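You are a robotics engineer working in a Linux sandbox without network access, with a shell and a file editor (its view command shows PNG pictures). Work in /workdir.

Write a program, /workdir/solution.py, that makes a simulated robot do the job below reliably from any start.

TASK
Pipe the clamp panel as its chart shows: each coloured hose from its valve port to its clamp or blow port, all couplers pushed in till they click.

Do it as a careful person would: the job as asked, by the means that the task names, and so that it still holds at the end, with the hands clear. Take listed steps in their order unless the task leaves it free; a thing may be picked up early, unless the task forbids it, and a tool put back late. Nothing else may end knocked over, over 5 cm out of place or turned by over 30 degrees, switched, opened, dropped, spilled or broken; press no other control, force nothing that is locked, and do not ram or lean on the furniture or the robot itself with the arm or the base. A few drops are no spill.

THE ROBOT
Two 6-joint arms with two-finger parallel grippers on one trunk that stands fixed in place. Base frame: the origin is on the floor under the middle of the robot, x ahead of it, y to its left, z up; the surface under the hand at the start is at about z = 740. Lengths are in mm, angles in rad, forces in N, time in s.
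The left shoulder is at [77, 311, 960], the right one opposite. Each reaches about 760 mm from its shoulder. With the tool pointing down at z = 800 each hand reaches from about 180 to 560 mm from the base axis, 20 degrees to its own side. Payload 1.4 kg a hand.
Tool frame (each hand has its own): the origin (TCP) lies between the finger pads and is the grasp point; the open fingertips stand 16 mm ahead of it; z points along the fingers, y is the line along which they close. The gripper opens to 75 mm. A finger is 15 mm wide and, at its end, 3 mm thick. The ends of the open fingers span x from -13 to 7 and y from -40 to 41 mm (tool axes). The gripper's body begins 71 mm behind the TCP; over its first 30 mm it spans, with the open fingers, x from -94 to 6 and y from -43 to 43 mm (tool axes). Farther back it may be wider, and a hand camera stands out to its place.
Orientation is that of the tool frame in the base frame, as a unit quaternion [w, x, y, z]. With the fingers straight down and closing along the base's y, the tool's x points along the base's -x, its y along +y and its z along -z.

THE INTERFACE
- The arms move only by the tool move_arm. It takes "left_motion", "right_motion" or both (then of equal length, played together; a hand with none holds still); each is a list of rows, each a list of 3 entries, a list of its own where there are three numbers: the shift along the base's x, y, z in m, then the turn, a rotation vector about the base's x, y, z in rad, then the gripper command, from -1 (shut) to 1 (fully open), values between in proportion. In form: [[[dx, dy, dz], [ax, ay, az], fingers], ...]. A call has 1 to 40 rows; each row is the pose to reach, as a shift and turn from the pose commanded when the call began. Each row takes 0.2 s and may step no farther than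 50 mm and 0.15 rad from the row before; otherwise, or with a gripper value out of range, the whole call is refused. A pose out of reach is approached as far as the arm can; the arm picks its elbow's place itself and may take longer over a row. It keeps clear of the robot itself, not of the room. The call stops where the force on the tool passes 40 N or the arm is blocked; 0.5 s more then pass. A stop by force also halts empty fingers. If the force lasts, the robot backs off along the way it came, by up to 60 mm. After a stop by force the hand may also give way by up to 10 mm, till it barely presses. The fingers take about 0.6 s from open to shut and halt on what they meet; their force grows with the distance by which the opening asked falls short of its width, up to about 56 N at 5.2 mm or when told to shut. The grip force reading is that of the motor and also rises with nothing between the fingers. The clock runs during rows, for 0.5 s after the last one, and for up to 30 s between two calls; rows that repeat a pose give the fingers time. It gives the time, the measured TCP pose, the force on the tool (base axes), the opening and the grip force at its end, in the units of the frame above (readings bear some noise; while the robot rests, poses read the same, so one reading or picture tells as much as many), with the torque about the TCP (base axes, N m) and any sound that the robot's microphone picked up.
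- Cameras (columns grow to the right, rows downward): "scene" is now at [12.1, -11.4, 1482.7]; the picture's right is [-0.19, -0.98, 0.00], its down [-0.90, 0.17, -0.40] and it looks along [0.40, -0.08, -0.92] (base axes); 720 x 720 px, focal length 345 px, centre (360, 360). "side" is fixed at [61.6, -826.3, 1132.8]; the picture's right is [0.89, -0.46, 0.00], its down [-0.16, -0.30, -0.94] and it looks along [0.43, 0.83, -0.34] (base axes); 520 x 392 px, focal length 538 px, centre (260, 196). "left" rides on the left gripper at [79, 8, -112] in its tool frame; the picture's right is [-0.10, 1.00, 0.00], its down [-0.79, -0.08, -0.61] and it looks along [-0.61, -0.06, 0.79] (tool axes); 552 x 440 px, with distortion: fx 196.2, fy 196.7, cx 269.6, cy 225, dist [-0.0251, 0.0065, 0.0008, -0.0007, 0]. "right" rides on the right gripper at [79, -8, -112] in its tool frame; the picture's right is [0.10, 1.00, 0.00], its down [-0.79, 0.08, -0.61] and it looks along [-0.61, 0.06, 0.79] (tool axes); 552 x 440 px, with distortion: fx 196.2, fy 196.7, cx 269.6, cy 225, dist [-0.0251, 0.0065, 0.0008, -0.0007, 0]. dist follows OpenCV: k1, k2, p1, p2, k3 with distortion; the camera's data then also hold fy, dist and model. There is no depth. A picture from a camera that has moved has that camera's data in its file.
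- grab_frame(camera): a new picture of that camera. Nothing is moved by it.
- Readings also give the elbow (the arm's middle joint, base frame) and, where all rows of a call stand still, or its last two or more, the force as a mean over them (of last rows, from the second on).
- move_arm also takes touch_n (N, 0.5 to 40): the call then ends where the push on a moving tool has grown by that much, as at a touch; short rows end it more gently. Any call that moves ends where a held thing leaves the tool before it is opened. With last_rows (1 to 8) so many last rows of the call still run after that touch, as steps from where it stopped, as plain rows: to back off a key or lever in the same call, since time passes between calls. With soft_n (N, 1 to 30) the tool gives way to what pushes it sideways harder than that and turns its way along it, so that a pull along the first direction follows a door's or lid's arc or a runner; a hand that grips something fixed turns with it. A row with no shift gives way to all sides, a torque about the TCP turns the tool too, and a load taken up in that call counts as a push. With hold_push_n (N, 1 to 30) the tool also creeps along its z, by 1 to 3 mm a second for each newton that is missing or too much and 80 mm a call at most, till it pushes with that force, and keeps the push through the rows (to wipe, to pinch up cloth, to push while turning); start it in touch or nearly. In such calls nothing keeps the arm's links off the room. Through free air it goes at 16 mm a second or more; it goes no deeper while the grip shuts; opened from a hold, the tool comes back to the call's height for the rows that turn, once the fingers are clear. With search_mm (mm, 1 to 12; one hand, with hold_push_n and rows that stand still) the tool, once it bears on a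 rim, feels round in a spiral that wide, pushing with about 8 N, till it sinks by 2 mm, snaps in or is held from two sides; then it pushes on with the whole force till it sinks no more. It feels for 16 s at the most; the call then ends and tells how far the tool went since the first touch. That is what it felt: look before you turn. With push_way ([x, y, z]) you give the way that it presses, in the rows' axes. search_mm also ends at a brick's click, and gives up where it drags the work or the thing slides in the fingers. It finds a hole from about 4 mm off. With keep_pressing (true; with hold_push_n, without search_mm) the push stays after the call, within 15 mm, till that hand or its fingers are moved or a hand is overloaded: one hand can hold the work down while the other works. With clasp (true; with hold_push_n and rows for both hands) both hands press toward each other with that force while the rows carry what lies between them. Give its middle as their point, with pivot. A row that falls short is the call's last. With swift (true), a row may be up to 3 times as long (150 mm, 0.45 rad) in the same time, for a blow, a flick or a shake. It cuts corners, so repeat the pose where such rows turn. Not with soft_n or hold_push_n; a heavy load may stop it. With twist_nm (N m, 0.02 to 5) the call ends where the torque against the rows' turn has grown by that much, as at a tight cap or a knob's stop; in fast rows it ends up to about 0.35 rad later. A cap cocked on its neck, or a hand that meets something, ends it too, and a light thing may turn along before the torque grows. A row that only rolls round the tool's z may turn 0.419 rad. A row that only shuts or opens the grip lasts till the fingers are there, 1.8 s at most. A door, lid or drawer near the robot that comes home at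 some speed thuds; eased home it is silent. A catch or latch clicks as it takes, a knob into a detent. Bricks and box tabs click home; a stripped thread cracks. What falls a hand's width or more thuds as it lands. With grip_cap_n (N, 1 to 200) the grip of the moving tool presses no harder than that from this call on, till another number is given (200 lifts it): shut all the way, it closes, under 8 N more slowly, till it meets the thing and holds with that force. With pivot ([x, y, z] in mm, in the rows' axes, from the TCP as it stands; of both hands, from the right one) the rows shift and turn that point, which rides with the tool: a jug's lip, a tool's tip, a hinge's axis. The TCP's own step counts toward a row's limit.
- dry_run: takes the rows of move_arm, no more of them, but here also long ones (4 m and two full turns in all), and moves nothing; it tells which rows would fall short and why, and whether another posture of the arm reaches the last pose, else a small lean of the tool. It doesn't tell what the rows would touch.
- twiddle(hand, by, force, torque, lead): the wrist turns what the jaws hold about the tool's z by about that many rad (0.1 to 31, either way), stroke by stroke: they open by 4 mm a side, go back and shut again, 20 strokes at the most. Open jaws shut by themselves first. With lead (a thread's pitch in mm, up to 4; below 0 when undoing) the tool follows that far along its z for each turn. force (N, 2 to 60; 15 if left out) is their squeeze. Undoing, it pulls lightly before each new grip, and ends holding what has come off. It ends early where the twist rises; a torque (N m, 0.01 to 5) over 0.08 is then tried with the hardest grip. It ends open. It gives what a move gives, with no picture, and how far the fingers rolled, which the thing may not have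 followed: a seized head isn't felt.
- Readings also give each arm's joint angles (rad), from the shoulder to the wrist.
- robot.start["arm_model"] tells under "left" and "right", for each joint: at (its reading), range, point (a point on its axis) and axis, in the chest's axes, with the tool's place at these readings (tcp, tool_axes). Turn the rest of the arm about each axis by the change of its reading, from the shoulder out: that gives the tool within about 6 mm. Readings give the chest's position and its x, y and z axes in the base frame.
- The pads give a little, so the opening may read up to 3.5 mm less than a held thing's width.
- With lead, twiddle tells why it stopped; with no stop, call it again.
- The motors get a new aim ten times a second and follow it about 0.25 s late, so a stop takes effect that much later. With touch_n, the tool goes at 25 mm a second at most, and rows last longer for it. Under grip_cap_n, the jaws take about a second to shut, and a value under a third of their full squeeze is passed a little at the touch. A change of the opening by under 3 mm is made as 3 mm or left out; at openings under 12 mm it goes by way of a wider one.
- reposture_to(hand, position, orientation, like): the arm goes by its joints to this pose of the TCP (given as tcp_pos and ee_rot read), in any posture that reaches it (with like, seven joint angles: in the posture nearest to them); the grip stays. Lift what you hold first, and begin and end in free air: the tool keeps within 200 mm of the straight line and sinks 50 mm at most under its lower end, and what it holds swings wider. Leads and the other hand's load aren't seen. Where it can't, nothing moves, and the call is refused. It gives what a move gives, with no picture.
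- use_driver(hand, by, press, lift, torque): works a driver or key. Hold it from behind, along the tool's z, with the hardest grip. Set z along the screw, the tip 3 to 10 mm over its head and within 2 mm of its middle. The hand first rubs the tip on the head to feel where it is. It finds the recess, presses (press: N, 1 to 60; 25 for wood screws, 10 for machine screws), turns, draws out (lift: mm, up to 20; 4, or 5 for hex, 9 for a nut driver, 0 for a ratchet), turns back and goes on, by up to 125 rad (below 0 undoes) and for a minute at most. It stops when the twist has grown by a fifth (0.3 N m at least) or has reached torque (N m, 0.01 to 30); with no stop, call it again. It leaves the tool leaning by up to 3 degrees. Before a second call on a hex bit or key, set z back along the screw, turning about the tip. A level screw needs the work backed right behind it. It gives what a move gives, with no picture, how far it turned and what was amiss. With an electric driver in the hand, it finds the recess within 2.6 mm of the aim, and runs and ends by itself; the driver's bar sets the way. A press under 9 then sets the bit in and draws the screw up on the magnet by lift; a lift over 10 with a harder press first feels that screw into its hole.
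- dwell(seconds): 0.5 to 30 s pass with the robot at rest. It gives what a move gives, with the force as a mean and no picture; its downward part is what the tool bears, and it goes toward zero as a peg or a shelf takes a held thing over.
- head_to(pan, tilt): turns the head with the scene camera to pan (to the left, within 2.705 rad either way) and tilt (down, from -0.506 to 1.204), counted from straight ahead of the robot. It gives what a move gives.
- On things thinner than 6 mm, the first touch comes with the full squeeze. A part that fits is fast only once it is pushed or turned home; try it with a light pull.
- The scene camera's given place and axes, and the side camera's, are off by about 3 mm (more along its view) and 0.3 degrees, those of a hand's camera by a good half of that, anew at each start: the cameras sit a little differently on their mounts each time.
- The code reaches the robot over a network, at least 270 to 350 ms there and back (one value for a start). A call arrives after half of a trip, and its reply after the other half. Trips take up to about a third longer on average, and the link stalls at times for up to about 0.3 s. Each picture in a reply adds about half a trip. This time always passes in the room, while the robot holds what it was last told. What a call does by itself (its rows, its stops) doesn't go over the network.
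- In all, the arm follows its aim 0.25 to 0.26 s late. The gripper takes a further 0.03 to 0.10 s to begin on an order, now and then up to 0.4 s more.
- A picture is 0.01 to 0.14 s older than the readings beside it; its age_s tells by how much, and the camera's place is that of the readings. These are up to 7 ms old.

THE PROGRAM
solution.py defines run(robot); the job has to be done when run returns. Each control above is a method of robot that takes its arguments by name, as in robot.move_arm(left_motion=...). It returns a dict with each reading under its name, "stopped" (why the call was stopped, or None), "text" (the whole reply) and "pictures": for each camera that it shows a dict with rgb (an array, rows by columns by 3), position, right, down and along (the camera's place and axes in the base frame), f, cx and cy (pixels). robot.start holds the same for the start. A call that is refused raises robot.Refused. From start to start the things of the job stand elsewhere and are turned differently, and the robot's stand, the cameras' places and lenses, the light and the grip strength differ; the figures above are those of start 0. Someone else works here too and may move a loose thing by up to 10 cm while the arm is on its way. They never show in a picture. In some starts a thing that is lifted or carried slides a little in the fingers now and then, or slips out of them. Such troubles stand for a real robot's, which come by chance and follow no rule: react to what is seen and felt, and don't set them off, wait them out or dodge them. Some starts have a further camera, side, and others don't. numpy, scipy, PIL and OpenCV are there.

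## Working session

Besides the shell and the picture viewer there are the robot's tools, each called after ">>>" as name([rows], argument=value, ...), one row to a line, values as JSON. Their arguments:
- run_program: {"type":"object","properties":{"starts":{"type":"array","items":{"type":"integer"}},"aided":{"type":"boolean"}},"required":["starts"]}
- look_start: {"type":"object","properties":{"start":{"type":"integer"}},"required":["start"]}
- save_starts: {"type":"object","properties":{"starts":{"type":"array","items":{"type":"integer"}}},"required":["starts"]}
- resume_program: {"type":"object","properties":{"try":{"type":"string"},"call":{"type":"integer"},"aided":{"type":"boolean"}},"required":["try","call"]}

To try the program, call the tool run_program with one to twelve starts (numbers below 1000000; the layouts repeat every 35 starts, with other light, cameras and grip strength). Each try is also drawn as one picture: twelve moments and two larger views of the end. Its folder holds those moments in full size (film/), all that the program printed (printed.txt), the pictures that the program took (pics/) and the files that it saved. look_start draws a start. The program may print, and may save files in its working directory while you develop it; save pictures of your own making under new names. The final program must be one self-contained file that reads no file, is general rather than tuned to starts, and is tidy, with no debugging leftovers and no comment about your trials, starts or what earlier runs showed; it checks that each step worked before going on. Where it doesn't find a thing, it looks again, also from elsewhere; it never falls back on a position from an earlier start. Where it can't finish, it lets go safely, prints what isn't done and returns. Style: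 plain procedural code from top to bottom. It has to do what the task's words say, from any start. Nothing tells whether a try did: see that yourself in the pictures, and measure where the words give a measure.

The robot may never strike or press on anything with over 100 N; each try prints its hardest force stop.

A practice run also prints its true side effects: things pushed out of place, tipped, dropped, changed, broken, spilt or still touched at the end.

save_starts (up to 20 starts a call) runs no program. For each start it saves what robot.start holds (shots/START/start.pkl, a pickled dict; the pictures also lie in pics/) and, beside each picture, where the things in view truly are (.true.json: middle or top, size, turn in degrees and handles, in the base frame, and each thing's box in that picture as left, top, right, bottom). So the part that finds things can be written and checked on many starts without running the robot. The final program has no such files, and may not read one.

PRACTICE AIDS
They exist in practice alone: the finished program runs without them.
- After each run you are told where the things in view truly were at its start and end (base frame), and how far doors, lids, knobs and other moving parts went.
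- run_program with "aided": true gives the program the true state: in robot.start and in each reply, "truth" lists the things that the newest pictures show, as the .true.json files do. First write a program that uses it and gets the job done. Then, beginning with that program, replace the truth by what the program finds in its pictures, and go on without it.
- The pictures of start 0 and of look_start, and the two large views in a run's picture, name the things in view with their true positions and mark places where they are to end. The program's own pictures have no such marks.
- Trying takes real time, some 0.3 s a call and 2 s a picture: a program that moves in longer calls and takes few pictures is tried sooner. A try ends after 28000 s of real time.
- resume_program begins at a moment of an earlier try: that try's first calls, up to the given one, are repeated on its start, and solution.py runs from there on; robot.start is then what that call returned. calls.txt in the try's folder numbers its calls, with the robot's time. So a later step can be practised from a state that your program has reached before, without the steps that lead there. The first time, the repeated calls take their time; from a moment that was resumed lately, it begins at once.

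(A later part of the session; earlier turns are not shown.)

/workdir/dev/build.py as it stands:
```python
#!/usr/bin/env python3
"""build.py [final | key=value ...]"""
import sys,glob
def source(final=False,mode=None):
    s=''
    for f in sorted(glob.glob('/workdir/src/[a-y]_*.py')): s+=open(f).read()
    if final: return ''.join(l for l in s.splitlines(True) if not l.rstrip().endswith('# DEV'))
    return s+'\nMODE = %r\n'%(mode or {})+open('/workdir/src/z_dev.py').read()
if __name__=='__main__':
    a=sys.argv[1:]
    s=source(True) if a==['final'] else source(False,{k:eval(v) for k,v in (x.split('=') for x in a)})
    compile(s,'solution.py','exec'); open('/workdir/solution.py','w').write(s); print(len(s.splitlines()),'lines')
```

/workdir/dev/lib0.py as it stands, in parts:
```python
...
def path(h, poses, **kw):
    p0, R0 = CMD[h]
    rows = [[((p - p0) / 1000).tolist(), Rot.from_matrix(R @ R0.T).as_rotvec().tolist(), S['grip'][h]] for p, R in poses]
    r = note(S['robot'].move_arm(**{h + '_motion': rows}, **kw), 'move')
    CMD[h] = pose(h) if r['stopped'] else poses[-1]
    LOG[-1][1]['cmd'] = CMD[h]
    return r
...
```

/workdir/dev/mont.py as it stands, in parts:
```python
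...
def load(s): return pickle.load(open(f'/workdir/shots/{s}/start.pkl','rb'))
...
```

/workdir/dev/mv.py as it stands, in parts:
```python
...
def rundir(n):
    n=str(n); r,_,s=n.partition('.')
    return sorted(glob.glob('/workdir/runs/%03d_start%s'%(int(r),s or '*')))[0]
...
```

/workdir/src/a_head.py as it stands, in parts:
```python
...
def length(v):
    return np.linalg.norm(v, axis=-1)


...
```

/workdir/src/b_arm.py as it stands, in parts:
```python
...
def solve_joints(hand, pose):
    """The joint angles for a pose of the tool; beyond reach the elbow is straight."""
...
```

>>> run_program(starts=[24,25,27,28], aided=true)

```text
start 24: the program ran to its end; ended at 392 s after 165 calls; force stops 0; side effects: none; picture: runs/066_start24/film.png
truly, at the start (base frame, mm): red air hose middle [380.0, -278.0, 745.0]; red coupler middle [518.0, -257.0, 748.0], turned -83.0 degrees; red coupler middle [240.0, -291.0, 748.0], turned -83.0 degrees; blue air hose middle [429.0, 197.0, 745.0]; blue coupler middle [568.0, 215.0, 748.0], turned -81.0 degrees; blue coupler middle [292.0, 170.0, 748.0], turned -81.0 degrees; yellow air hose middle [346.0, -218.0, 745.0]; yellow coupler middle [485.0, -198.0, 748.0], turned -83.0 degrees; yellow coupler middle [206.0, -230.0, 748.0], turned -83.0 degrees; green air hose middle [434.0, 338.0, 745.0]; green coupler middle [574.0, 335.0, 748.0], turned -90.0 degrees; green coupler middle [294.0, 333.0, 748.0], turned -90.0 degrees; black air hose middle [367.0, 257.0, 745.0]; black coupler middle [506.0, 239.0, 748.0], turned -96.0 degrees; black coupler middle [227.0, 267.0, 748.0], turned -96.0 degrees
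truly, at the end (base frame, mm): red air hose middle [380.0, -278.0, 745.0]; red coupler middle [518.0, -257.0, 748.0], turned -83.0 degrees; red coupler middle [240.0, -291.0, 748.0], turned -83.0 degrees; blue air hose middle [428.0, 119.0, 836.0]; blue coupler middle [420.0, 35.0, 794.0], turned -147.0 degrees; blue coupler middle [429.0, 209.0, 760.0], turned 154.0 degrees; yellow air hose middle [418.0, -22.0, 775.0]; yellow coupler middle [525.0, 54.0, 750.0], turned 130.0 degrees; yellow coupler middle [310.0, -99.0, 757.0], turned 121.0 degrees; green air hose middle [434.0, 338.0, 745.0]; green coupler middle [574.0, 335.0, 748.0], turned -90.0 degrees; green coupler middle [294.0, 333.0, 748.0], turned -90.0 degrees; black air hose middle [367.0, 257.0, 745.0]; black coupler middle [506.0, 239.0, 748.0], turned -96.0 degrees; black coupler middle [227.0, 267.0, 748.0], turned -96.0 degrees; black knurled nut middle [290.0, -455.0, 748.0], turned -90.0 degrees
yellow hose: the right hand has lost its coupler
yellow hose: the yellow coupler isn't where it was seen
yellow hose: the left hand can't get at the yellow coupler
yellow hose: the left hand can't get at the yellow coupler
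yellow hose: the left hand can't get at the yellow coupler
yellow hose: the left hand can't get at the yellow coupler
yellow hose: the left hand can't get at the yellow coupler
yellow hose: the left hand can't get at the yellow coupler
plugged {'red': 0, 'blue': 1, 'yellow': 0, 'green': 0, 'black': 0} clock 391.9

start 25: the program ran to its end; ended at 1289 s after 540 calls; force stops 0; side effects: none; picture: runs/066_start25/film.png
truly, at the start (base frame, mm): red air hose middle [496.0, -198.0, 745.0]; red coupler middle [636.0, -192.0, 748.0], turned -89.0 degrees; red coupler middle [356.0, -197.0, 748.0], turned -89.0 degrees; blue air hose middle [388.0, 227.0, 745.0]; blue coupler middle [526.0, 199.0, 748.0], turned -100.0 degrees; blue coupler middle [250.0, 247.0, 748.0], turned -100.0 degrees; yellow air hose middle [350.0, -164.0, 745.0]; yellow coupler middle [490.0, -154.0, 748.0], turned -88.0 degrees; yellow coupler middle [210.0, -165.0, 748.0], turned -88.0 degrees; green air hose middle [347.0, 358.0, 745.0]; green coupler middle [485.0, 337.0, 748.0], turned -97.0 degrees; green coupler middle [207.0, 371.0, 748.0], turned -97.0 degrees; black air hose middle [386.0, 296.0, 745.0]; black coupler middle [526.0, 295.0, 748.0], turned -89.0 degrees; black coupler middle [246.0, 289.0, 748.0], turned -89.0 degrees; black knurled nut middle [290.0, -405.0, 748.0], turned -90.0 degrees
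truly, at the end (base frame, mm): red air hose middle [496.0, -199.0, 745.0]; red coupler middle [636.0, -193.0, 748.0], turned -89.0 degrees; red coupler middle [356.0, -199.0, 748.0], turned -88.0 degrees; blue air hose middle [344.0, 87.0, 859.0]; blue coupler middle [420.0, 85.0, 794.0], turned -125.0 degrees; blue coupler middle [280.0, 98.0, 794.0], turned 85.0 degrees; yellow air hose middle [354.0, 50.0, 861.0]; yellow coupler middle [280.0, 40.0, 795.0], turned 10.0 degrees; yellow coupler middle [420.0, 40.0, 794.0], turned -57.0 degrees; green air hose middle [345.0, -6.0, 859.0]; green coupler middle [280.0, -18.0, 794.0], turned 173.0 degrees; green coupler middle [420.0, -5.0, 794.0], turned 85.0 degrees; black air hose middle [398.0, 14.0, 779.0]; black coupler middle [530.0, -10.0, 751.0], turned -27.0 degrees; black coupler middle [270.0, 10.0, 758.0], turned -159.0 degrees; geared spindle middle [306.0, -485.0, 780.0], turned -90.0 degrees
yellow hose: the right hand has lost its coupler
blue hose: the left hand has lost its coupler
green hose: the right hand has lost its coupler
black hose: the left hand has lost its coupler
black hose: the left hand can't get at the black coupler
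black hose: the left hand can't get at the black coupler
black hose: the left hand can't get at the black coupler
black hose: the left hand can't get at the black coupler
black hose: the left hand can't get at the black coupler
black hose: the left hand can't get at the black coupler
black hose: the left hand can't get at the black coupler
plugged {'red': 0, 'blue': 2, 'yellow': 2, 'green': 2, 'black': 0} clock 1289.0

start 27: the program ran to its end; ended at 1557 s after 653 calls; force stops 0; side effects: none; picture: runs/066_start27/film.png
truly, at the start (base frame, mm): red air hose middle [384.0, -309.0, 745.0]; red coupler middle [523.0, -325.0, 748.0], turned -99.0 degrees; red coupler middle [246.0, -284.0, 748.0], turned -99.0 degrees; blue air hose middle [389.0, 171.0, 745.0]; blue coupler middle [527.0, 147.0, 748.0], turned -98.0 degrees; blue coupler middle [250.0, 185.0, 748.0], turned -98.0 degrees; yellow air hose middle [442.0, -244.0, 745.0]; yellow coupler middle [579.0, -274.0, 748.0], turned -104.0 degrees; yellow coupler middle [307.0, -206.0, 748.0], turned -104.0 degrees; green air hose middle [469.0, 326.0, 745.0]; green coupler middle [609.0, 315.0, 748.0], turned -93.0 degrees; green coupler middle [329.0, 329.0, 748.0], turned -93.0 degrees; black air hose middle [353.0, 232.0, 745.0]; black coupler middle [492.0, 214.0, 748.0], turned -96.0 degrees; black coupler middle [213.0, 242.0, 748.0], turned -96.0 degrees; black knurled nut middle [290.0, -455.0, 748.0], turned -90.0 degrees
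truly, at the end (base frame, mm): red air hose middle [384.0, -309.0, 745.0]; red coupler middle [523.0, -325.0, 748.0], turned -99.0 degrees; red coupler middle [246.0, -284.0, 748.0], turned -99.0 degrees; blue air hose middle [342.0, 36.0, 857.0]; blue coupler middle [420.0, 35.0, 795.0], turned -131.0 degrees; blue coupler middle [280.0, 48.0, 795.0], turned 93.0 degrees; yellow air hose middle [348.0, -15.0, 861.0]; yellow coupler middle [280.0, -10.0, 794.0], turned 6.0 degrees; yellow coupler middle [420.0, -10.0, 794.0], turned 89.0 degrees; green air hose middle [345.0, -60.0, 860.0]; green coupler middle [280.0, -68.0, 794.0], turned 153.0 degrees; green coupler middle [420.0, -55.0, 794.0], turned 82.0 degrees; black air hose middle [402.0, 10.0, 831.0]; black coupler middle [513.0, -20.0, 753.0], turned -99.0 degrees; black coupler middle [287.0, 49.0, 859.0], turned -120.0 degrees; black knurled nut middle [290.0, -455.0, 748.0], turned -90.0 degrees
yellow hose: the right hand has lost its coupler
yellow hose: the left hand can't get at the yellow coupler
blue hose: the left hand has lost its coupler
green hose: the right hand has lost its coupler
black hose: the left hand has lost its coupler
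black hose: the left hand can't get at the black coupler
black hose: the left hand can't get at the black coupler
black hose: the left hand can't get at the black coupler
black hose: the left hand can't get at the black coupler
black hose: the black coupler isn't where it was seen
black hose: the black coupler isn't where it was seen
black hose: the left hand can't get at the black coupler
plugged {'red': 0, 'blue': 2, 'yellow': 2, 'green': 2, 'black': 0} clock 1556.4

start 28: the program ran to its end; ended at 1430 s after 612 calls; force stops 1, the hardest at 40 N; side effects: none; picture: runs/066_start28/film.png
truly, at the start (base frame, mm): red air hose middle [423.0, -300.0, 745.0]; red coupler middle [563.0, -295.0, 748.0], turned -90.0 degrees; red coupler middle [283.0, -296.0, 748.0], turned -90.0 degrees; blue air hose middle [382.0, 165.0, 745.0]; blue coupler middle [521.0, 149.0, 748.0], turned -95.0 degrees; blue coupler middle [242.0, 172.0, 748.0], turned -95.0 degrees; yellow air hose middle [385.0, -210.0, 745.0]; yellow coupler middle [523.0, -182.0, 748.0], turned -80.0 degrees; yellow coupler middle [246.0, -229.0, 748.0], turned -80.0 degrees; green air hose middle [435.0, 306.0, 745.0]; green coupler middle [575.0, 303.0, 748.0], turned -89.0 degrees; green coupler middle [295.0, 300.0, 748.0], turned -89.0 degrees; black air hose middle [442.0, 245.0, 745.0]; black coupler middle [582.0, 261.0, 748.0], turned -82.0 degrees; black coupler middle [304.0, 220.0, 748.0], turned -82.0 degrees
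truly, at the end (base frame, mm): red air hose middle [423.0, -300.0, 745.0]; red coupler middle [563.0, -295.0, 748.0], turned -90.0 degrees; red coupler middle [283.0, -296.0, 748.0], turned -90.0 degrees; blue air hose middle [342.0, 37.0, 855.0]; blue coupler middle [420.0, 35.0, 794.0], turned -145.0 degrees; blue coupler middle [280.0, 48.0, 794.0], turned 90.0 degrees; yellow air hose middle [351.0, -2.0, 862.0]; yellow coupler middle [280.0, -10.0, 794.0], turned 25.0 degrees; yellow coupler middle [420.0, -10.0, 794.0], turned -33.0 degrees; green air hose middle [343.0, -55.0, 857.0]; green coupler middle [280.0, -68.0, 795.0], turned -177.0 degrees; green coupler middle [420.0, -55.0, 794.0], turned 79.0 degrees; black air hose middle [412.0, 10.0, 831.0]; black coupler middle [513.0, -44.0, 754.0], turned -111.0 degrees; black coupler middle [305.0, 61.0, 839.0], turned -122.0 degrees; black knurled nut middle [290.0, -455.0, 748.0], turned -90.0 degrees
yellow hose: the right hand has lost its coupler
blue hose: the left hand has lost its coupler
green hose: the right hand has lost its coupler
black hose: the left hand has lost its coupler
black hose: the black coupler isn't where it was seen
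black hose: the black coupler isn't where it was seen
black hose: the left hand can't get at the black coupler
black hose: the black coupler isn't where it was seen
black hose: no free black coupler is in sight
black hose: the right hand can't get at the black coupler
black hose: the black coupler isn't where it was seen
plugged {'red': 0, 'blue': 2, 'yellow': 2, 'green': 2, 'black': 0} clock 1429.8
```

```bash
cd /workdir && python3 dev/sm.py 66 | cut -c1-420; for f in runs/0[3-6]*/log.txt; do grep -q FAULT $f && continue; grep -n -B30 "lost its" $f | grep "STEP\|pick_up\|hold_up\|hand_over\|bring_\|plug \|lost\|thud" | awk '{print $3,$4,$5,$6,$7,$8}' | tail -4 | tr '\n' '|' | sed "s,^\(.\),$f \1,; s/$/\n/"; done 2>/dev/null | grep -v '^$' | cut -c1-200; grep -h resync runs/066*/log.txt | head
```

```text
start24 blu0:h1 yel0['c103 the right hand has lost its coupler'] yel0["c116 the yellow coupler isn't where it was seen"] yel0["c125 the left hand can't get at the yellow coupler"] yel0["c135 the left hand can't get at the yellow coupler"] yel0["c141 the left hand can't get at the yellow coupler"] yel0["c149 the left hand can't get at the yellow coupler"] yel0["c155 the left hand can't get at the yellow coupler"] yel0
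start25 blu0:h1:w1 yel0['c105 the right hand has lost its coupler'] yel0:w1 yel1:w1 blu1['c217 the left hand has lost its coupler'] blu1:s1:w1 gre0:h1['c317 the right hand has lost its coupler'] gre0:h2 gre1:s1 bla0['c483 the left hand has lost its coupler'] bla0["c492 the left hand can't get at the black coupler"] bla0["c500 the left hand can't get at the black coupler"] bla0["c506 the left hand can't get at the bla
start27 blu0:h1 yel0['c104 the right hand has lost its coupler'] yel0["c113 the left hand can't get at the yellow coupler"] yel0:h2 yel1:w1 blu1['c271 the left hand has lost its coupler'] blu1:s1 gre0:h1['c385 the right hand has lost its coupler'] gre0:h2 gre1:s1:m4:w1:e4/3 bla0['c557 the left hand has lost its coupler'] bla0["c573 the left hand can't get at the black coupler"] bla0["c588 the left hand can't get at t
start28 blu0:h1:w1 yel0['c106 the right hand has lost its coupler'] yel0:w1:e4/5 yel1:w2 blu1['c224 the left hand has lost its coupler'] blu1:s1 gre0:h1['c324 the right hand has lost its coupler'] gre0:h2 gre1:s1:P2:w3 bla0['c495 the left hand has lost its coupler'] bla0["c510 the black coupler isn't where it was seen"] bla0["c521 the black coupler isn't where it was seen"] bla0["c535 the left hand can't get at the b
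```

```bash
cd /workdir && cat > dev/t_aim2.py <<'E'
import sys,pickle,numpy as np
sys.path.insert(0,'/workdir/dev')
from build import source
from mv import rundir
exec(source(True))
np.set_printoptions(precision=1,suppress=True,linewidth=200)
D=pickle.load(open(rundir(sys.argv[1])+'/dev.pkl','rb'))
A=np.array([[length(a[0]-f[0]),length(a[0]-r[0]),length(np.array(F))] for h,a,f,r,F,T in D['felt']])
for lo,hi in ((0,4),(4,8),(8,20),(20,200)):
    m=(A[:,1]>=lo)&(A[:,1]<hi); print(lo,hi,m.sum(),m.any() and np.percentile(A[m,0],(50,90,100)))
E
python3 dev/t_aim2.py 66.25;python3 dev/t_aim2.py 66.27; python3 dev/t_aim2.py 66.28; grep -n "passed" runs/066_start28/log.txt | cut -c1-60
```

```text
0 4 303 [10.9 21.6 43.8]
4 8 8 [16.3 21.7 24.3]
8 20 2 [12.3 12.3 12.3]
20 200 19 [15.2 21.7 27.6]
0 4 378 [10.5 19.9 39.9]
4 8 6 [13.3 19.3 22.4]
8 20 1 [12.8 12.8 12.8]
20 200 17 [14.2 25.3 29.3]
0 4 344 [11.2 21.9 51.7]
4 8 8 [19.4 26.9 30.8]
8 20 2 [10.5 12.9 13.5]
20 200 22 [17.1 25.  30.3]
67: 184.7 c84    ! snap stopped in row 10 (right hand): the 
```

View /workdir/runs/066_start27/film.png

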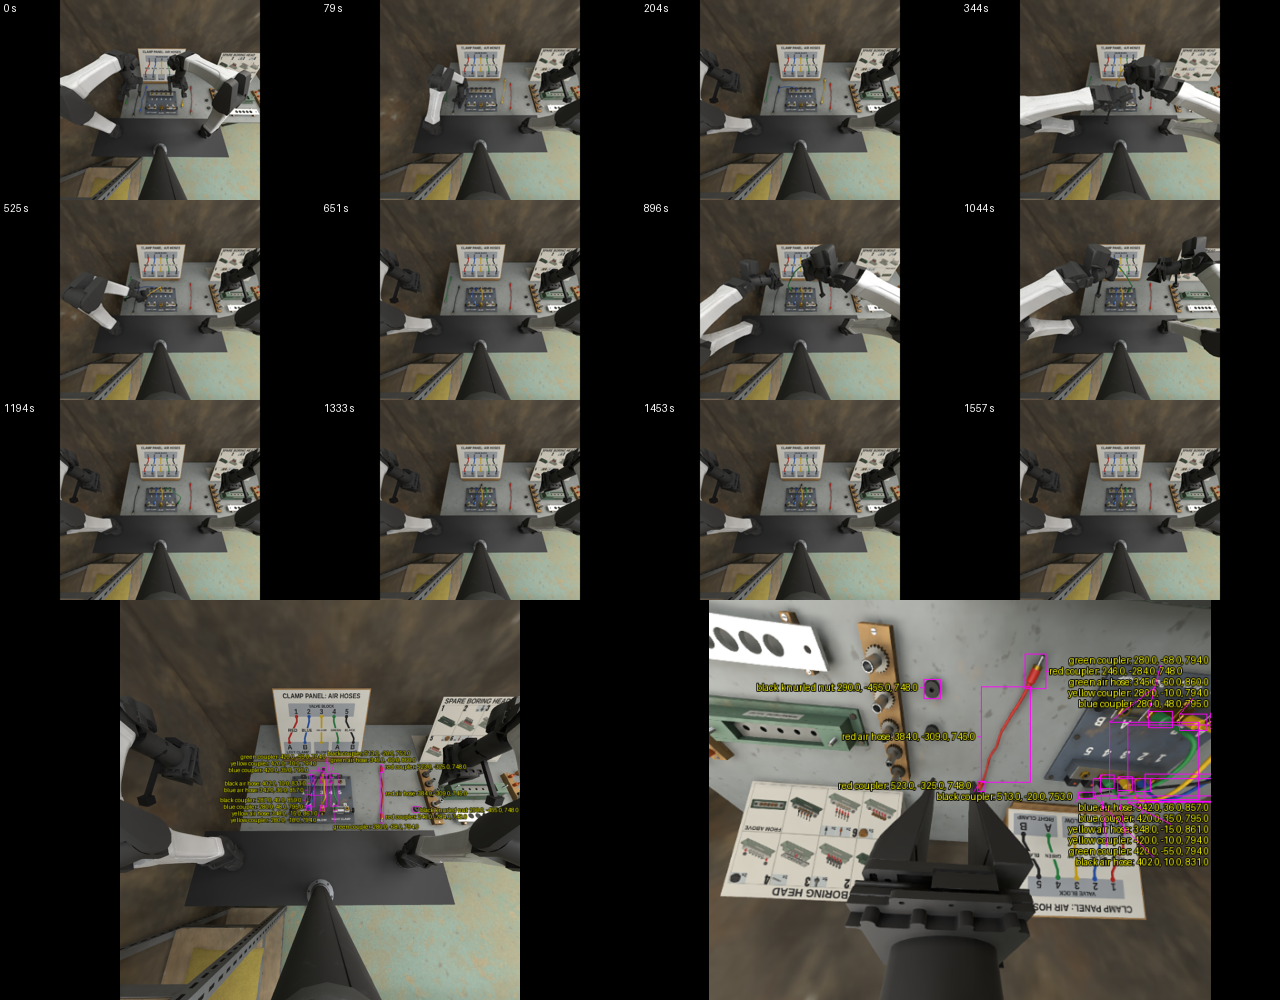

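```bash
cd /workdir && cat >> dev/t_aim2.py <<'E'
np.set_printoptions(precision=3)
T=np.array([solve_joints(h,a)-solve_joints(h,r) for h,a,f,r,F,_ in D['felt']])
E=np.array([solve_joints(h,f)-solve_joints(h,r) for h,a,f,r,F,_ in D['felt']])
free=A[:,1]<5
print('free true sd',T[free].std(0),'est sd',E[free].std(0),'est mean',E[free].mean(0))
print('loaded true rms',(T[~free]**2).mean(0)**.5,'err',((T-E)[~free]**2).mean(0)**.5,'slope',(T*E)[~free].sum(0)/(E*E)[~free].sum(0))
E
python3 dev/t_aim2.py 66.25 | tail -2; python3 dev/t_aim2.py 66.28 | tail -2; grep -l "lost its\|has lost" runs/*/log.txt runs/*/printed.txt | head -30; grep -l "thud" runs/*/log.txt | wc -l;  grep -h "text \[" runs/0[4-6]*/log.txt | cut -c14-130 | sed 's/[0-9.]\+/N/g' | sort | uniq -c | sort -rn | head -12; grep -h "   ! " runs/0[4-6]*/log.txt | cut -c14-130 | sed 's/[0-9.]\+/N/g; s/^ *//' | sort | uniq -c | sort -rn | head -20
```

```text
free true sd [0.003 0.005 0.008 0.008 0.005 0.006] est sd [0.002 0.002 0.004 0.055 0.014 0.009] est mean [ 0.    -0.    -0.001 -0.01   0.001  0.   ]
loaded true rms [0.002 0.017 0.012 0.104 0.124 0.007] err [0.003 0.013 0.008 0.034 0.034 0.007] slope [0.354 0.577 0.67  0.787 0.799 0.473]
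free true sd [0.002 0.005 0.007 0.009 0.007 0.005] est sd [0.002 0.002 0.004 0.055 0.014 0.009] est mean [-0.    -0.    -0.001 -0.012 -0.002 -0.   ]
loaded true rms [0.005 0.021 0.009 0.119 0.113 0.008] err [0.004 0.01  0.011 0.044 0.034 0.009] slope [0.877 0.699 0.426 0.76  0.781 0.362]
runs/066_start24/log.txt
runs/066_start25/log.txt
runs/066_start27/log.txt
runs/066_start28/log.txt
runs/066_start24/printed.txt
runs/066_start25/printed.txt
runs/066_start27/printed.txt
runs/066_start28/printed.txt
7
      1   text ['right hand out of reach, approached as far as the arm can: row N (row N: joint N at its end (N is at the s
      1   text ['left hand out of reach, approached as far as the arm can: row N (row N: the arm would meet the other arm; sh
      1   text ["right hand out of reach, approached as far as the arm can: row N (row N: the arm can't take that pose from t
      1   text ["left hand out of reach, approached as far as the arm can: row N (row N: the arm would meet the robot's body;
    225 ! snap None
     24 ! None stopped in row N (left hand): the force on the tool passed its limit at N N (the readings are from after th
     16 ! None stopped in row N (right hand): the force on the tool passed its limit at N N (the readings are from after t
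     10 ! None stopped in row N (right hand): the force on the tool passed its limit at N N (the readings are from after 
      9 ! thud, thud None
      4 ! pop None
      4 ! None stopped in row N (left hand): the held thing left the tool; the commanded pose is now the measured one
      3 ! None stopped in row N (right hand): the held thing left the tool; the commanded pose is now the measured one
      2 ! thud, thud, thud None
      2 ! None stopped in row N (left hand): the force on the tool passed its limit at N N (the readings are from after t
      1 ! snap stopped in row N (right hand): the force on the tool passed its limit at N N (the readings are from after t
      1 ! snap stopped in row N (right hand): the arm was blocked; the commanded pose is now the measured one
```

```bash
cd /workdir && for f in $(grep -l "held thing left" runs/*/log.txt); do echo $f; grep -B40 -A12 "held thing left" $f | grep -v "look\|found\|case\|text" | grep -B2 -A3 "held thing" | cut -c1-150 | sed 's/array//g; s/  */ /g'; done | head -80
```

```text
runs/021_start12/log.txt
 50.6 c28 take right yellow
 50.6 c28 viewpoint right
 70.2 c37 ! None stopped in row 5 (right hand): the held thing left the tool; the commanded pose is now the measured one
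 72.1 c37 Traceback (most recent call last):
 File "solution.py", line 1222, in run
 _run(Spy(robot))
--
 File "solution.py", line 548, in send
 raise RuntimeError(job["reply"]["stopped"] or "a pose was out of reach")
RuntimeError: stopped in row 5 (right hand): the held thing left the tool; the commanded pose is now the measured one

runs/026_start12/log.txt
 634.4 c298 push 26 reached 12.4 [-2.1 -5.7] true (([ 0. , 0. , -12.5]), 2) F [-2.2, 1.3, 26.6]
 636.3 c299 push 30 reached 12.8 [-3.8 -6. ] true (([ 0. , 0. , -12.5]), 2) F [-4.7, 0.1, 33.9]
 639.2 c301 ! None stopped in row 5 (right hand): the held thing left the tool; the commanded pose is now the measured one
 641.6 c301 TROUBLE stopped in row 5 (right hand): the held thing left the tool; the commanded pose is now the measured one
 641.6 c303 peek 63 64
 641.6 c303 let_go right
 656.7 c307 STEP black 1
runs/029_start12/log.txt
 634.4 c309 viewpoint left
 652.7 c317 grip 14.6 60.4 [-0.2 -0.1 31.6] [19.5 0. 27.8] [-0. 0. -1.] 1.5
 652.7 c318 ! None stopped in row 5 (left hand): the held thing left the tool; the commanded pose is now the measured one
 655.0 c318 TROUBLE stopped in row 5 (left hand): the held thing left the tool; the commanded pose is now the measured one
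 655.0 c320 peek 69 70
 655.0 c320 let_go left
 663.8 c323 STEP blue 0
runs/030_start30/log.txt
 160.5 c74 bring_second_end left yellow
 160.5 c74 second -106.0 [0.]
 160.5 c75 ! None stopped in row 7 (left hand): the held thing left the tool; the commanded pose is now the measured one
 162.7 c75 TROUBLE stopped in row 7 (left hand): the held thing left the tool; the commanded pose is now the measured one
 162.7 c75 let_go left
 171.2 c78 STEP yellow 1
 171.2 c81 survey yellow [(([70. , 0. , 33.5]), ([0., 0., 1.])), (([ 76.8, 215.8, 1.6]), ([-0. , -0.7, 0.7]))]
runs/031_start43/log.txt
 763.0 c376 take right black
 763.0 c376 viewpoint right
 780.8 c384 ! None stopped in row 3 (right hand): the held thing left the tool; the commanded pose is now the measured one
 782.1 c384 TROUBLE stopped in row 3 (right hand): the held thing left the tool; the commanded pose is now the measured one
 782.1 c386 peek 125 126
 788.5 c387 STEP black 1
 788.5 c390 survey black [(([ 70. , -90. , 33.5]), ([0., 0., 1.])), (([ -23. , -111.4, 8. ]), ([-0.2, -0.2, 1. ]))]
runs/035_start41/log.txt
 940.3 c399 STEP black 1
 958.1 c407 swing_out right black
 964.8 c410 ! None stopped in row 1 (right hand): the held thing left the tool; the commanded pose is now the measured one
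 967.4 c410 TROUBLE stopped in row 1 (right hand): the held thing left the tool; the commanded pose is now the measured one
 967.4 c411 ! None stopped in row 5 (right hand): the force on the tool passed its limit at 49 N (the readings are from after the stop); the comman
 970.1 c412 ! None stopped in row 4 (right hand): the force on the tool passed its limit at 48 N (the readings are from after the stop); the comman
 972.3 c413 ! None stopped in row 4 (right hand): the held thing left the tool; the commanded pose is now the measured one
 973.9 c413 STEP black 1
 986.4 c419 swing_out right black
--
--
1127.9 c455 STEP black 1
1146.2 c463 swing_out right black
1153.1 c466 ! None stopped in row 1 (right hand): the held thing left the tool; the commanded pose is now the measured one
1154.5 c466 TROUBLE stopped in row 1 (right hand): the held thing left the tool; the commanded pose is now the measured one
1154.5 c467 ! None stopped in row 5 (right hand): the force on the tool passed its limit at 52 N (the readings are from after the stop); the comman
1157.2 c468 ! None stopped in row 4 (right hand): the force on the tool passed its limit at 53 N (the readings are from after the stop); the comman
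1158.8 c469 ! None stopped in row 5 (right hand): the held thing left the tool; the commanded pose is now the measured one
1160.4 c469 STEP black 1
--
1927.8 c667 STEP black 1
--
1995.6 c689 ! None stopped in row 31 (right hand): the force on the tool passed its limit at 40 N (the readings are from after the stop); the comma
2003.1 c689 TROUBLE stopped in row 31 (right hand): the force on the tool passed its limit at 40 N (the readings are from after the stop); the command
2003.1 c690 ! None stopped in row 5 (right hand): the held thing left the tool; the commanded pose is now the measured one
2008.0 c691 STEP black 1
runs/048_start41/log.txt
 896.0 c389 swing_out right black
 904.9 c392 grip hose 5.3 7.0 [362.5 -92.7 867.9]
 904.9 c393 ! None stopped in row 12 (right hand): the held thing left the tool; the commanded pose is now the measured one
 908.4 c393 TROUBLE stopped in row 12 (right hand): the held thing left the tool; the commanded pose is now the measured one
 911.5 c394 STEP black 1 (([ 70., -90., 36.]), ([ 0., -0., 10.])) (([ -62., -171., 0.]), ([-1., 4., 9.]))
 924.5 c400 swing_out right black
 934.8 c403 grip hose 4.9 0.1 [398.3 -73.8 899.2]
--
```

```bash
cd /workdir && for r in "66.24 104 128" "66.25 484 502" "66.27 558 590" "66.28 496 540"; do echo $r; dev/lr $r 130 | grep -v "found \(red\|green\|blue\)"; done
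```

```text
66.24 104 128
c108 STEP yellow 0 [190 75 2] [-7 -6 4] [-57 -99 18] [9 5 -1]
c108 pick_up yellow
c109 found yellow [-48 -84 40] [81] [178 68 10] [55]
c111 found yellow [-41 -87 17] [68 31] [64 -4 49] [39 54] [-69 -59 37] [10 65]
c113 found yellow [-67 -80 57] [0 46 66] [-40 -87 18] [73 24 0] [61 -7 48] [33 55 0]
c114 found black [-123 273 13] [91 0 0] [157 248 9] [91 0 0] [-187 -33 15] [0 43 45]
c114 take right yellow
c116 case free [35] [2] moved [-0. -0. 0][0 0] ERR [40.1 -33. -0. ][-8 -53]
c116 TROUBLE the yellow coupler isn't where it was seen
c119 STEP yellow 0 [190 75 2] [-7 -6 4] [-57 -99 18] [9 5 -1]
c119 pick_up yellow
c120 found yellow [-50 -83 43] [84] [172 67 19] [57]
c122 found yellow [-38 -88 14] [69 39] [63 -4 48] [36 63] [176 68 11] [57 0]
c124 found yellow [-39 -89 15] [70 40 0] [63 -6 49] [31 67 0] [66 -108 55] [5 36 51]
c125 found black [160 250 3] [90 14 0] [-122 275 11] [92 0 0] [-97 -43 28] [16 34 36]
c125 take left yellow
c125 TROUBLE the left hand can't get at the yellow coupler
c127 STEP yellow 0 [190 75 2] [-7 -6 4] [-57 -99 18] [9 5 -1]
c127 pick_up yellow
c128 found yellow [-48 -84 39] [82] [173 67 17] [56]
66.25 484 502
c488 STEP black 0 [198 -53 2] [-9 2 5] [-96 -39 10] [8 5 4]
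c488 pick_up black
c489 found black [186 -51 9] [84] [-186 -471 12] [57] [-87 143 59] [42]
c491 found black [184 -51 13] [84 0] [-64 -157 30] [26 42] [-194 16 5] [0 65]
c492 take left black
c492 TROUBLE the left hand can't get at the black coupler
c494 STEP black 0 [198 -53 2] [-9 2 5] [-96 -39 10] [8 5 4]
c494 pick_up black
c495 found black [187 -51 8] [85] [-184 -462 10] [51] [-267 -409 6] [44]
c497 found black [184 -51 12] [85 0] [-64 -9 21] [8 63] [-63 -157 27] [25 44]
c499 found black [93 -130 46] [12 55 26] [188 -51 7] [84 0 0] [-64 -149 14] [19 42 22]
c500 take left black
c500 TROUBLE the left hand can't get at the black coupler
c502 STEP black 0 [198 -53 2] [-9 2 5] [-96 -39 10] [8 5 4]
c502 pick_up black
66.27 558 590
c562 STEP black 0 [179 -13 2] [-8 2 6] [-80 66 111] [8 -4 4]
c562 pick_up black
c563 found black [172 -13 5] [81] [-187 -423 13] [67] [-35 61 51] [50]
c565 found black [168 -13 12] [81 0] [95 -127 47] [13 60] [69 126 23] [2 65]
c567 found black [172 -14 7] [79 0 19] [-86 -59 15] [17 40 32] [94 -135 55] [0 61 27]
c569 found black [169 -12 9] [77 0 19 47] [-86 -56 12] [17 37 31 36] [114 147 6] [34 23 0 56]
c572 found black [169 -13 10] [77 0 19 47 0] [-86 -62 17] [15 37 31 39 0] [114 145 8] [32 24 0 55 4] dtype=fl
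c573 take left black
c573 TROUBLE the left hand can't get at the black coupler
c575 STEP black 0 [179 -13 2] [-8 2 6] [-80 66 111] [8 -4 4]
c575 pick_up black
c576 found black [166 -13 15] [81] [-194 -421 10] [56] [-16 62 18] [51]
c578 found black [162 -12 20] [81 0] [-188 -10 14] [0 64] [65 141 14] [0 57]
c580 found black [94 -132 40] [24 43 29] [173 -12 6] [72 0 12] [-188 -38 14] [0 38 40]
c582 found black [167 -12 13] [80 0 0 36] [-86 -62 19] [15 37 28 37] [112 145 10] [31 10 0 53]
c585 found black [170 -12 9] [76 0 0 44 0] [-85 -62 19] [14 37 29 37 0] [113 147 8] [35 12 0 52 1] dtype=fl
c587 found black [168 -12 12] [77 0 0 41 0 47] [112 144 10] [32 10 0 52 0 0] [-208 367 16] [0 0 0 0 
c588 take left black
c588 TROUBLE the left hand can't get at the black coupler
c590 STEP black 0 [179 -13 2] [-8 2 6] [-80 66 111] [8 -4 4]
c590 pick_up black
66.28 496 540
c500 STEP black 0 [177 -41 2] [-7 3 6] [-59 79 86] [7 -4 6]
c500 pick_up black
c501 found black [171 -38 8] [63] [-6 77 8] [56] [-71 150 17] [42]
c503 found black [84 144 11] [2 76] [168 -38 13] [63 0] [81 -13 62] [62 0]
c505 found black [78 112 33] [4 69 0] [-89 -52 9] [18 35 14] [170 -38 7] [61 0 4]
c507 found black [164 -35 10] [57 0 5 68] [-86 -61 18] [14 33 11 53] [81 129 21] [3 70 0 0]
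c508 take left black
c510 case free [133] [-6] moved [-0. 0. -0][0 0] ERR [-72.8 130.6 -62.3][-29 -33]
c510 TROUBLE the black coupler isn't where it was seen
c513 STEP black 0 [177 -41 2] [-7 3 6] [-59 79 86] [7 -4 6]
c513 pick_up black
c514 found black [164 -37 13] [61] [-10 76 17] [56] [-76 147 34] [42]
c516 found black [83 141 13] [5 72] [163 -37 15] [62 0] [-9 76 12] [57 0]
c518 found black [166 -37 10] [62 0 33] [-97 -47 30] [16 29 38] [-189 -34 11] [0 25 50]
c519 take left black
c521 case free [137] [-32] moved [0. 0. 0][0 0] ERR [80.2 -47.7 130.1][-41 -41]
c521 TROUBLE the black coupler isn't where it was seen
c524 STEP black 0 [177 -41 2] [-7 3 6] [-59 79 86] [7 -4 6]
c524 pick_up black
c525 found black [161 -37 18] [63] [-6 77 7] [57] [-82 144 49] [48]
c527 found black [83 146 10] [4 66] [164 -38 18] [61 0] [-13 76 20] [57 0]
c529 found black [167 -36 9] [63 0 29] [-89 -51 11] [18 32 31] [-62 -152 13] [13 34 20]
c531 found black [167 -36 8] [62 0 29 75] [-86 -62 18] [10 37 27 45] [-75 -149 12] [11 25 13 38]
c534 found black [166 -35 8] [61 0 29 76 0] [-86 -61 17] [12 37 26 45 0] [113 146 8] [34 15 0 43 0] dtype=fl
c535 take left black
c535 TROUBLE the left hand can't get at the black coupler
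c537 STEP black 0 [177 -41 2] [-7 3 6] [-59 79 86] [7 -4 6]
c537 pick_up black
c538 found black [171 -38 8] [62] [-11 76 19] [61] [-76 146 35] [46]
c540 found black [-89 -51 7] [20 52] [-9 76 15] [63 0] [169 -38 11] [63 0]
```

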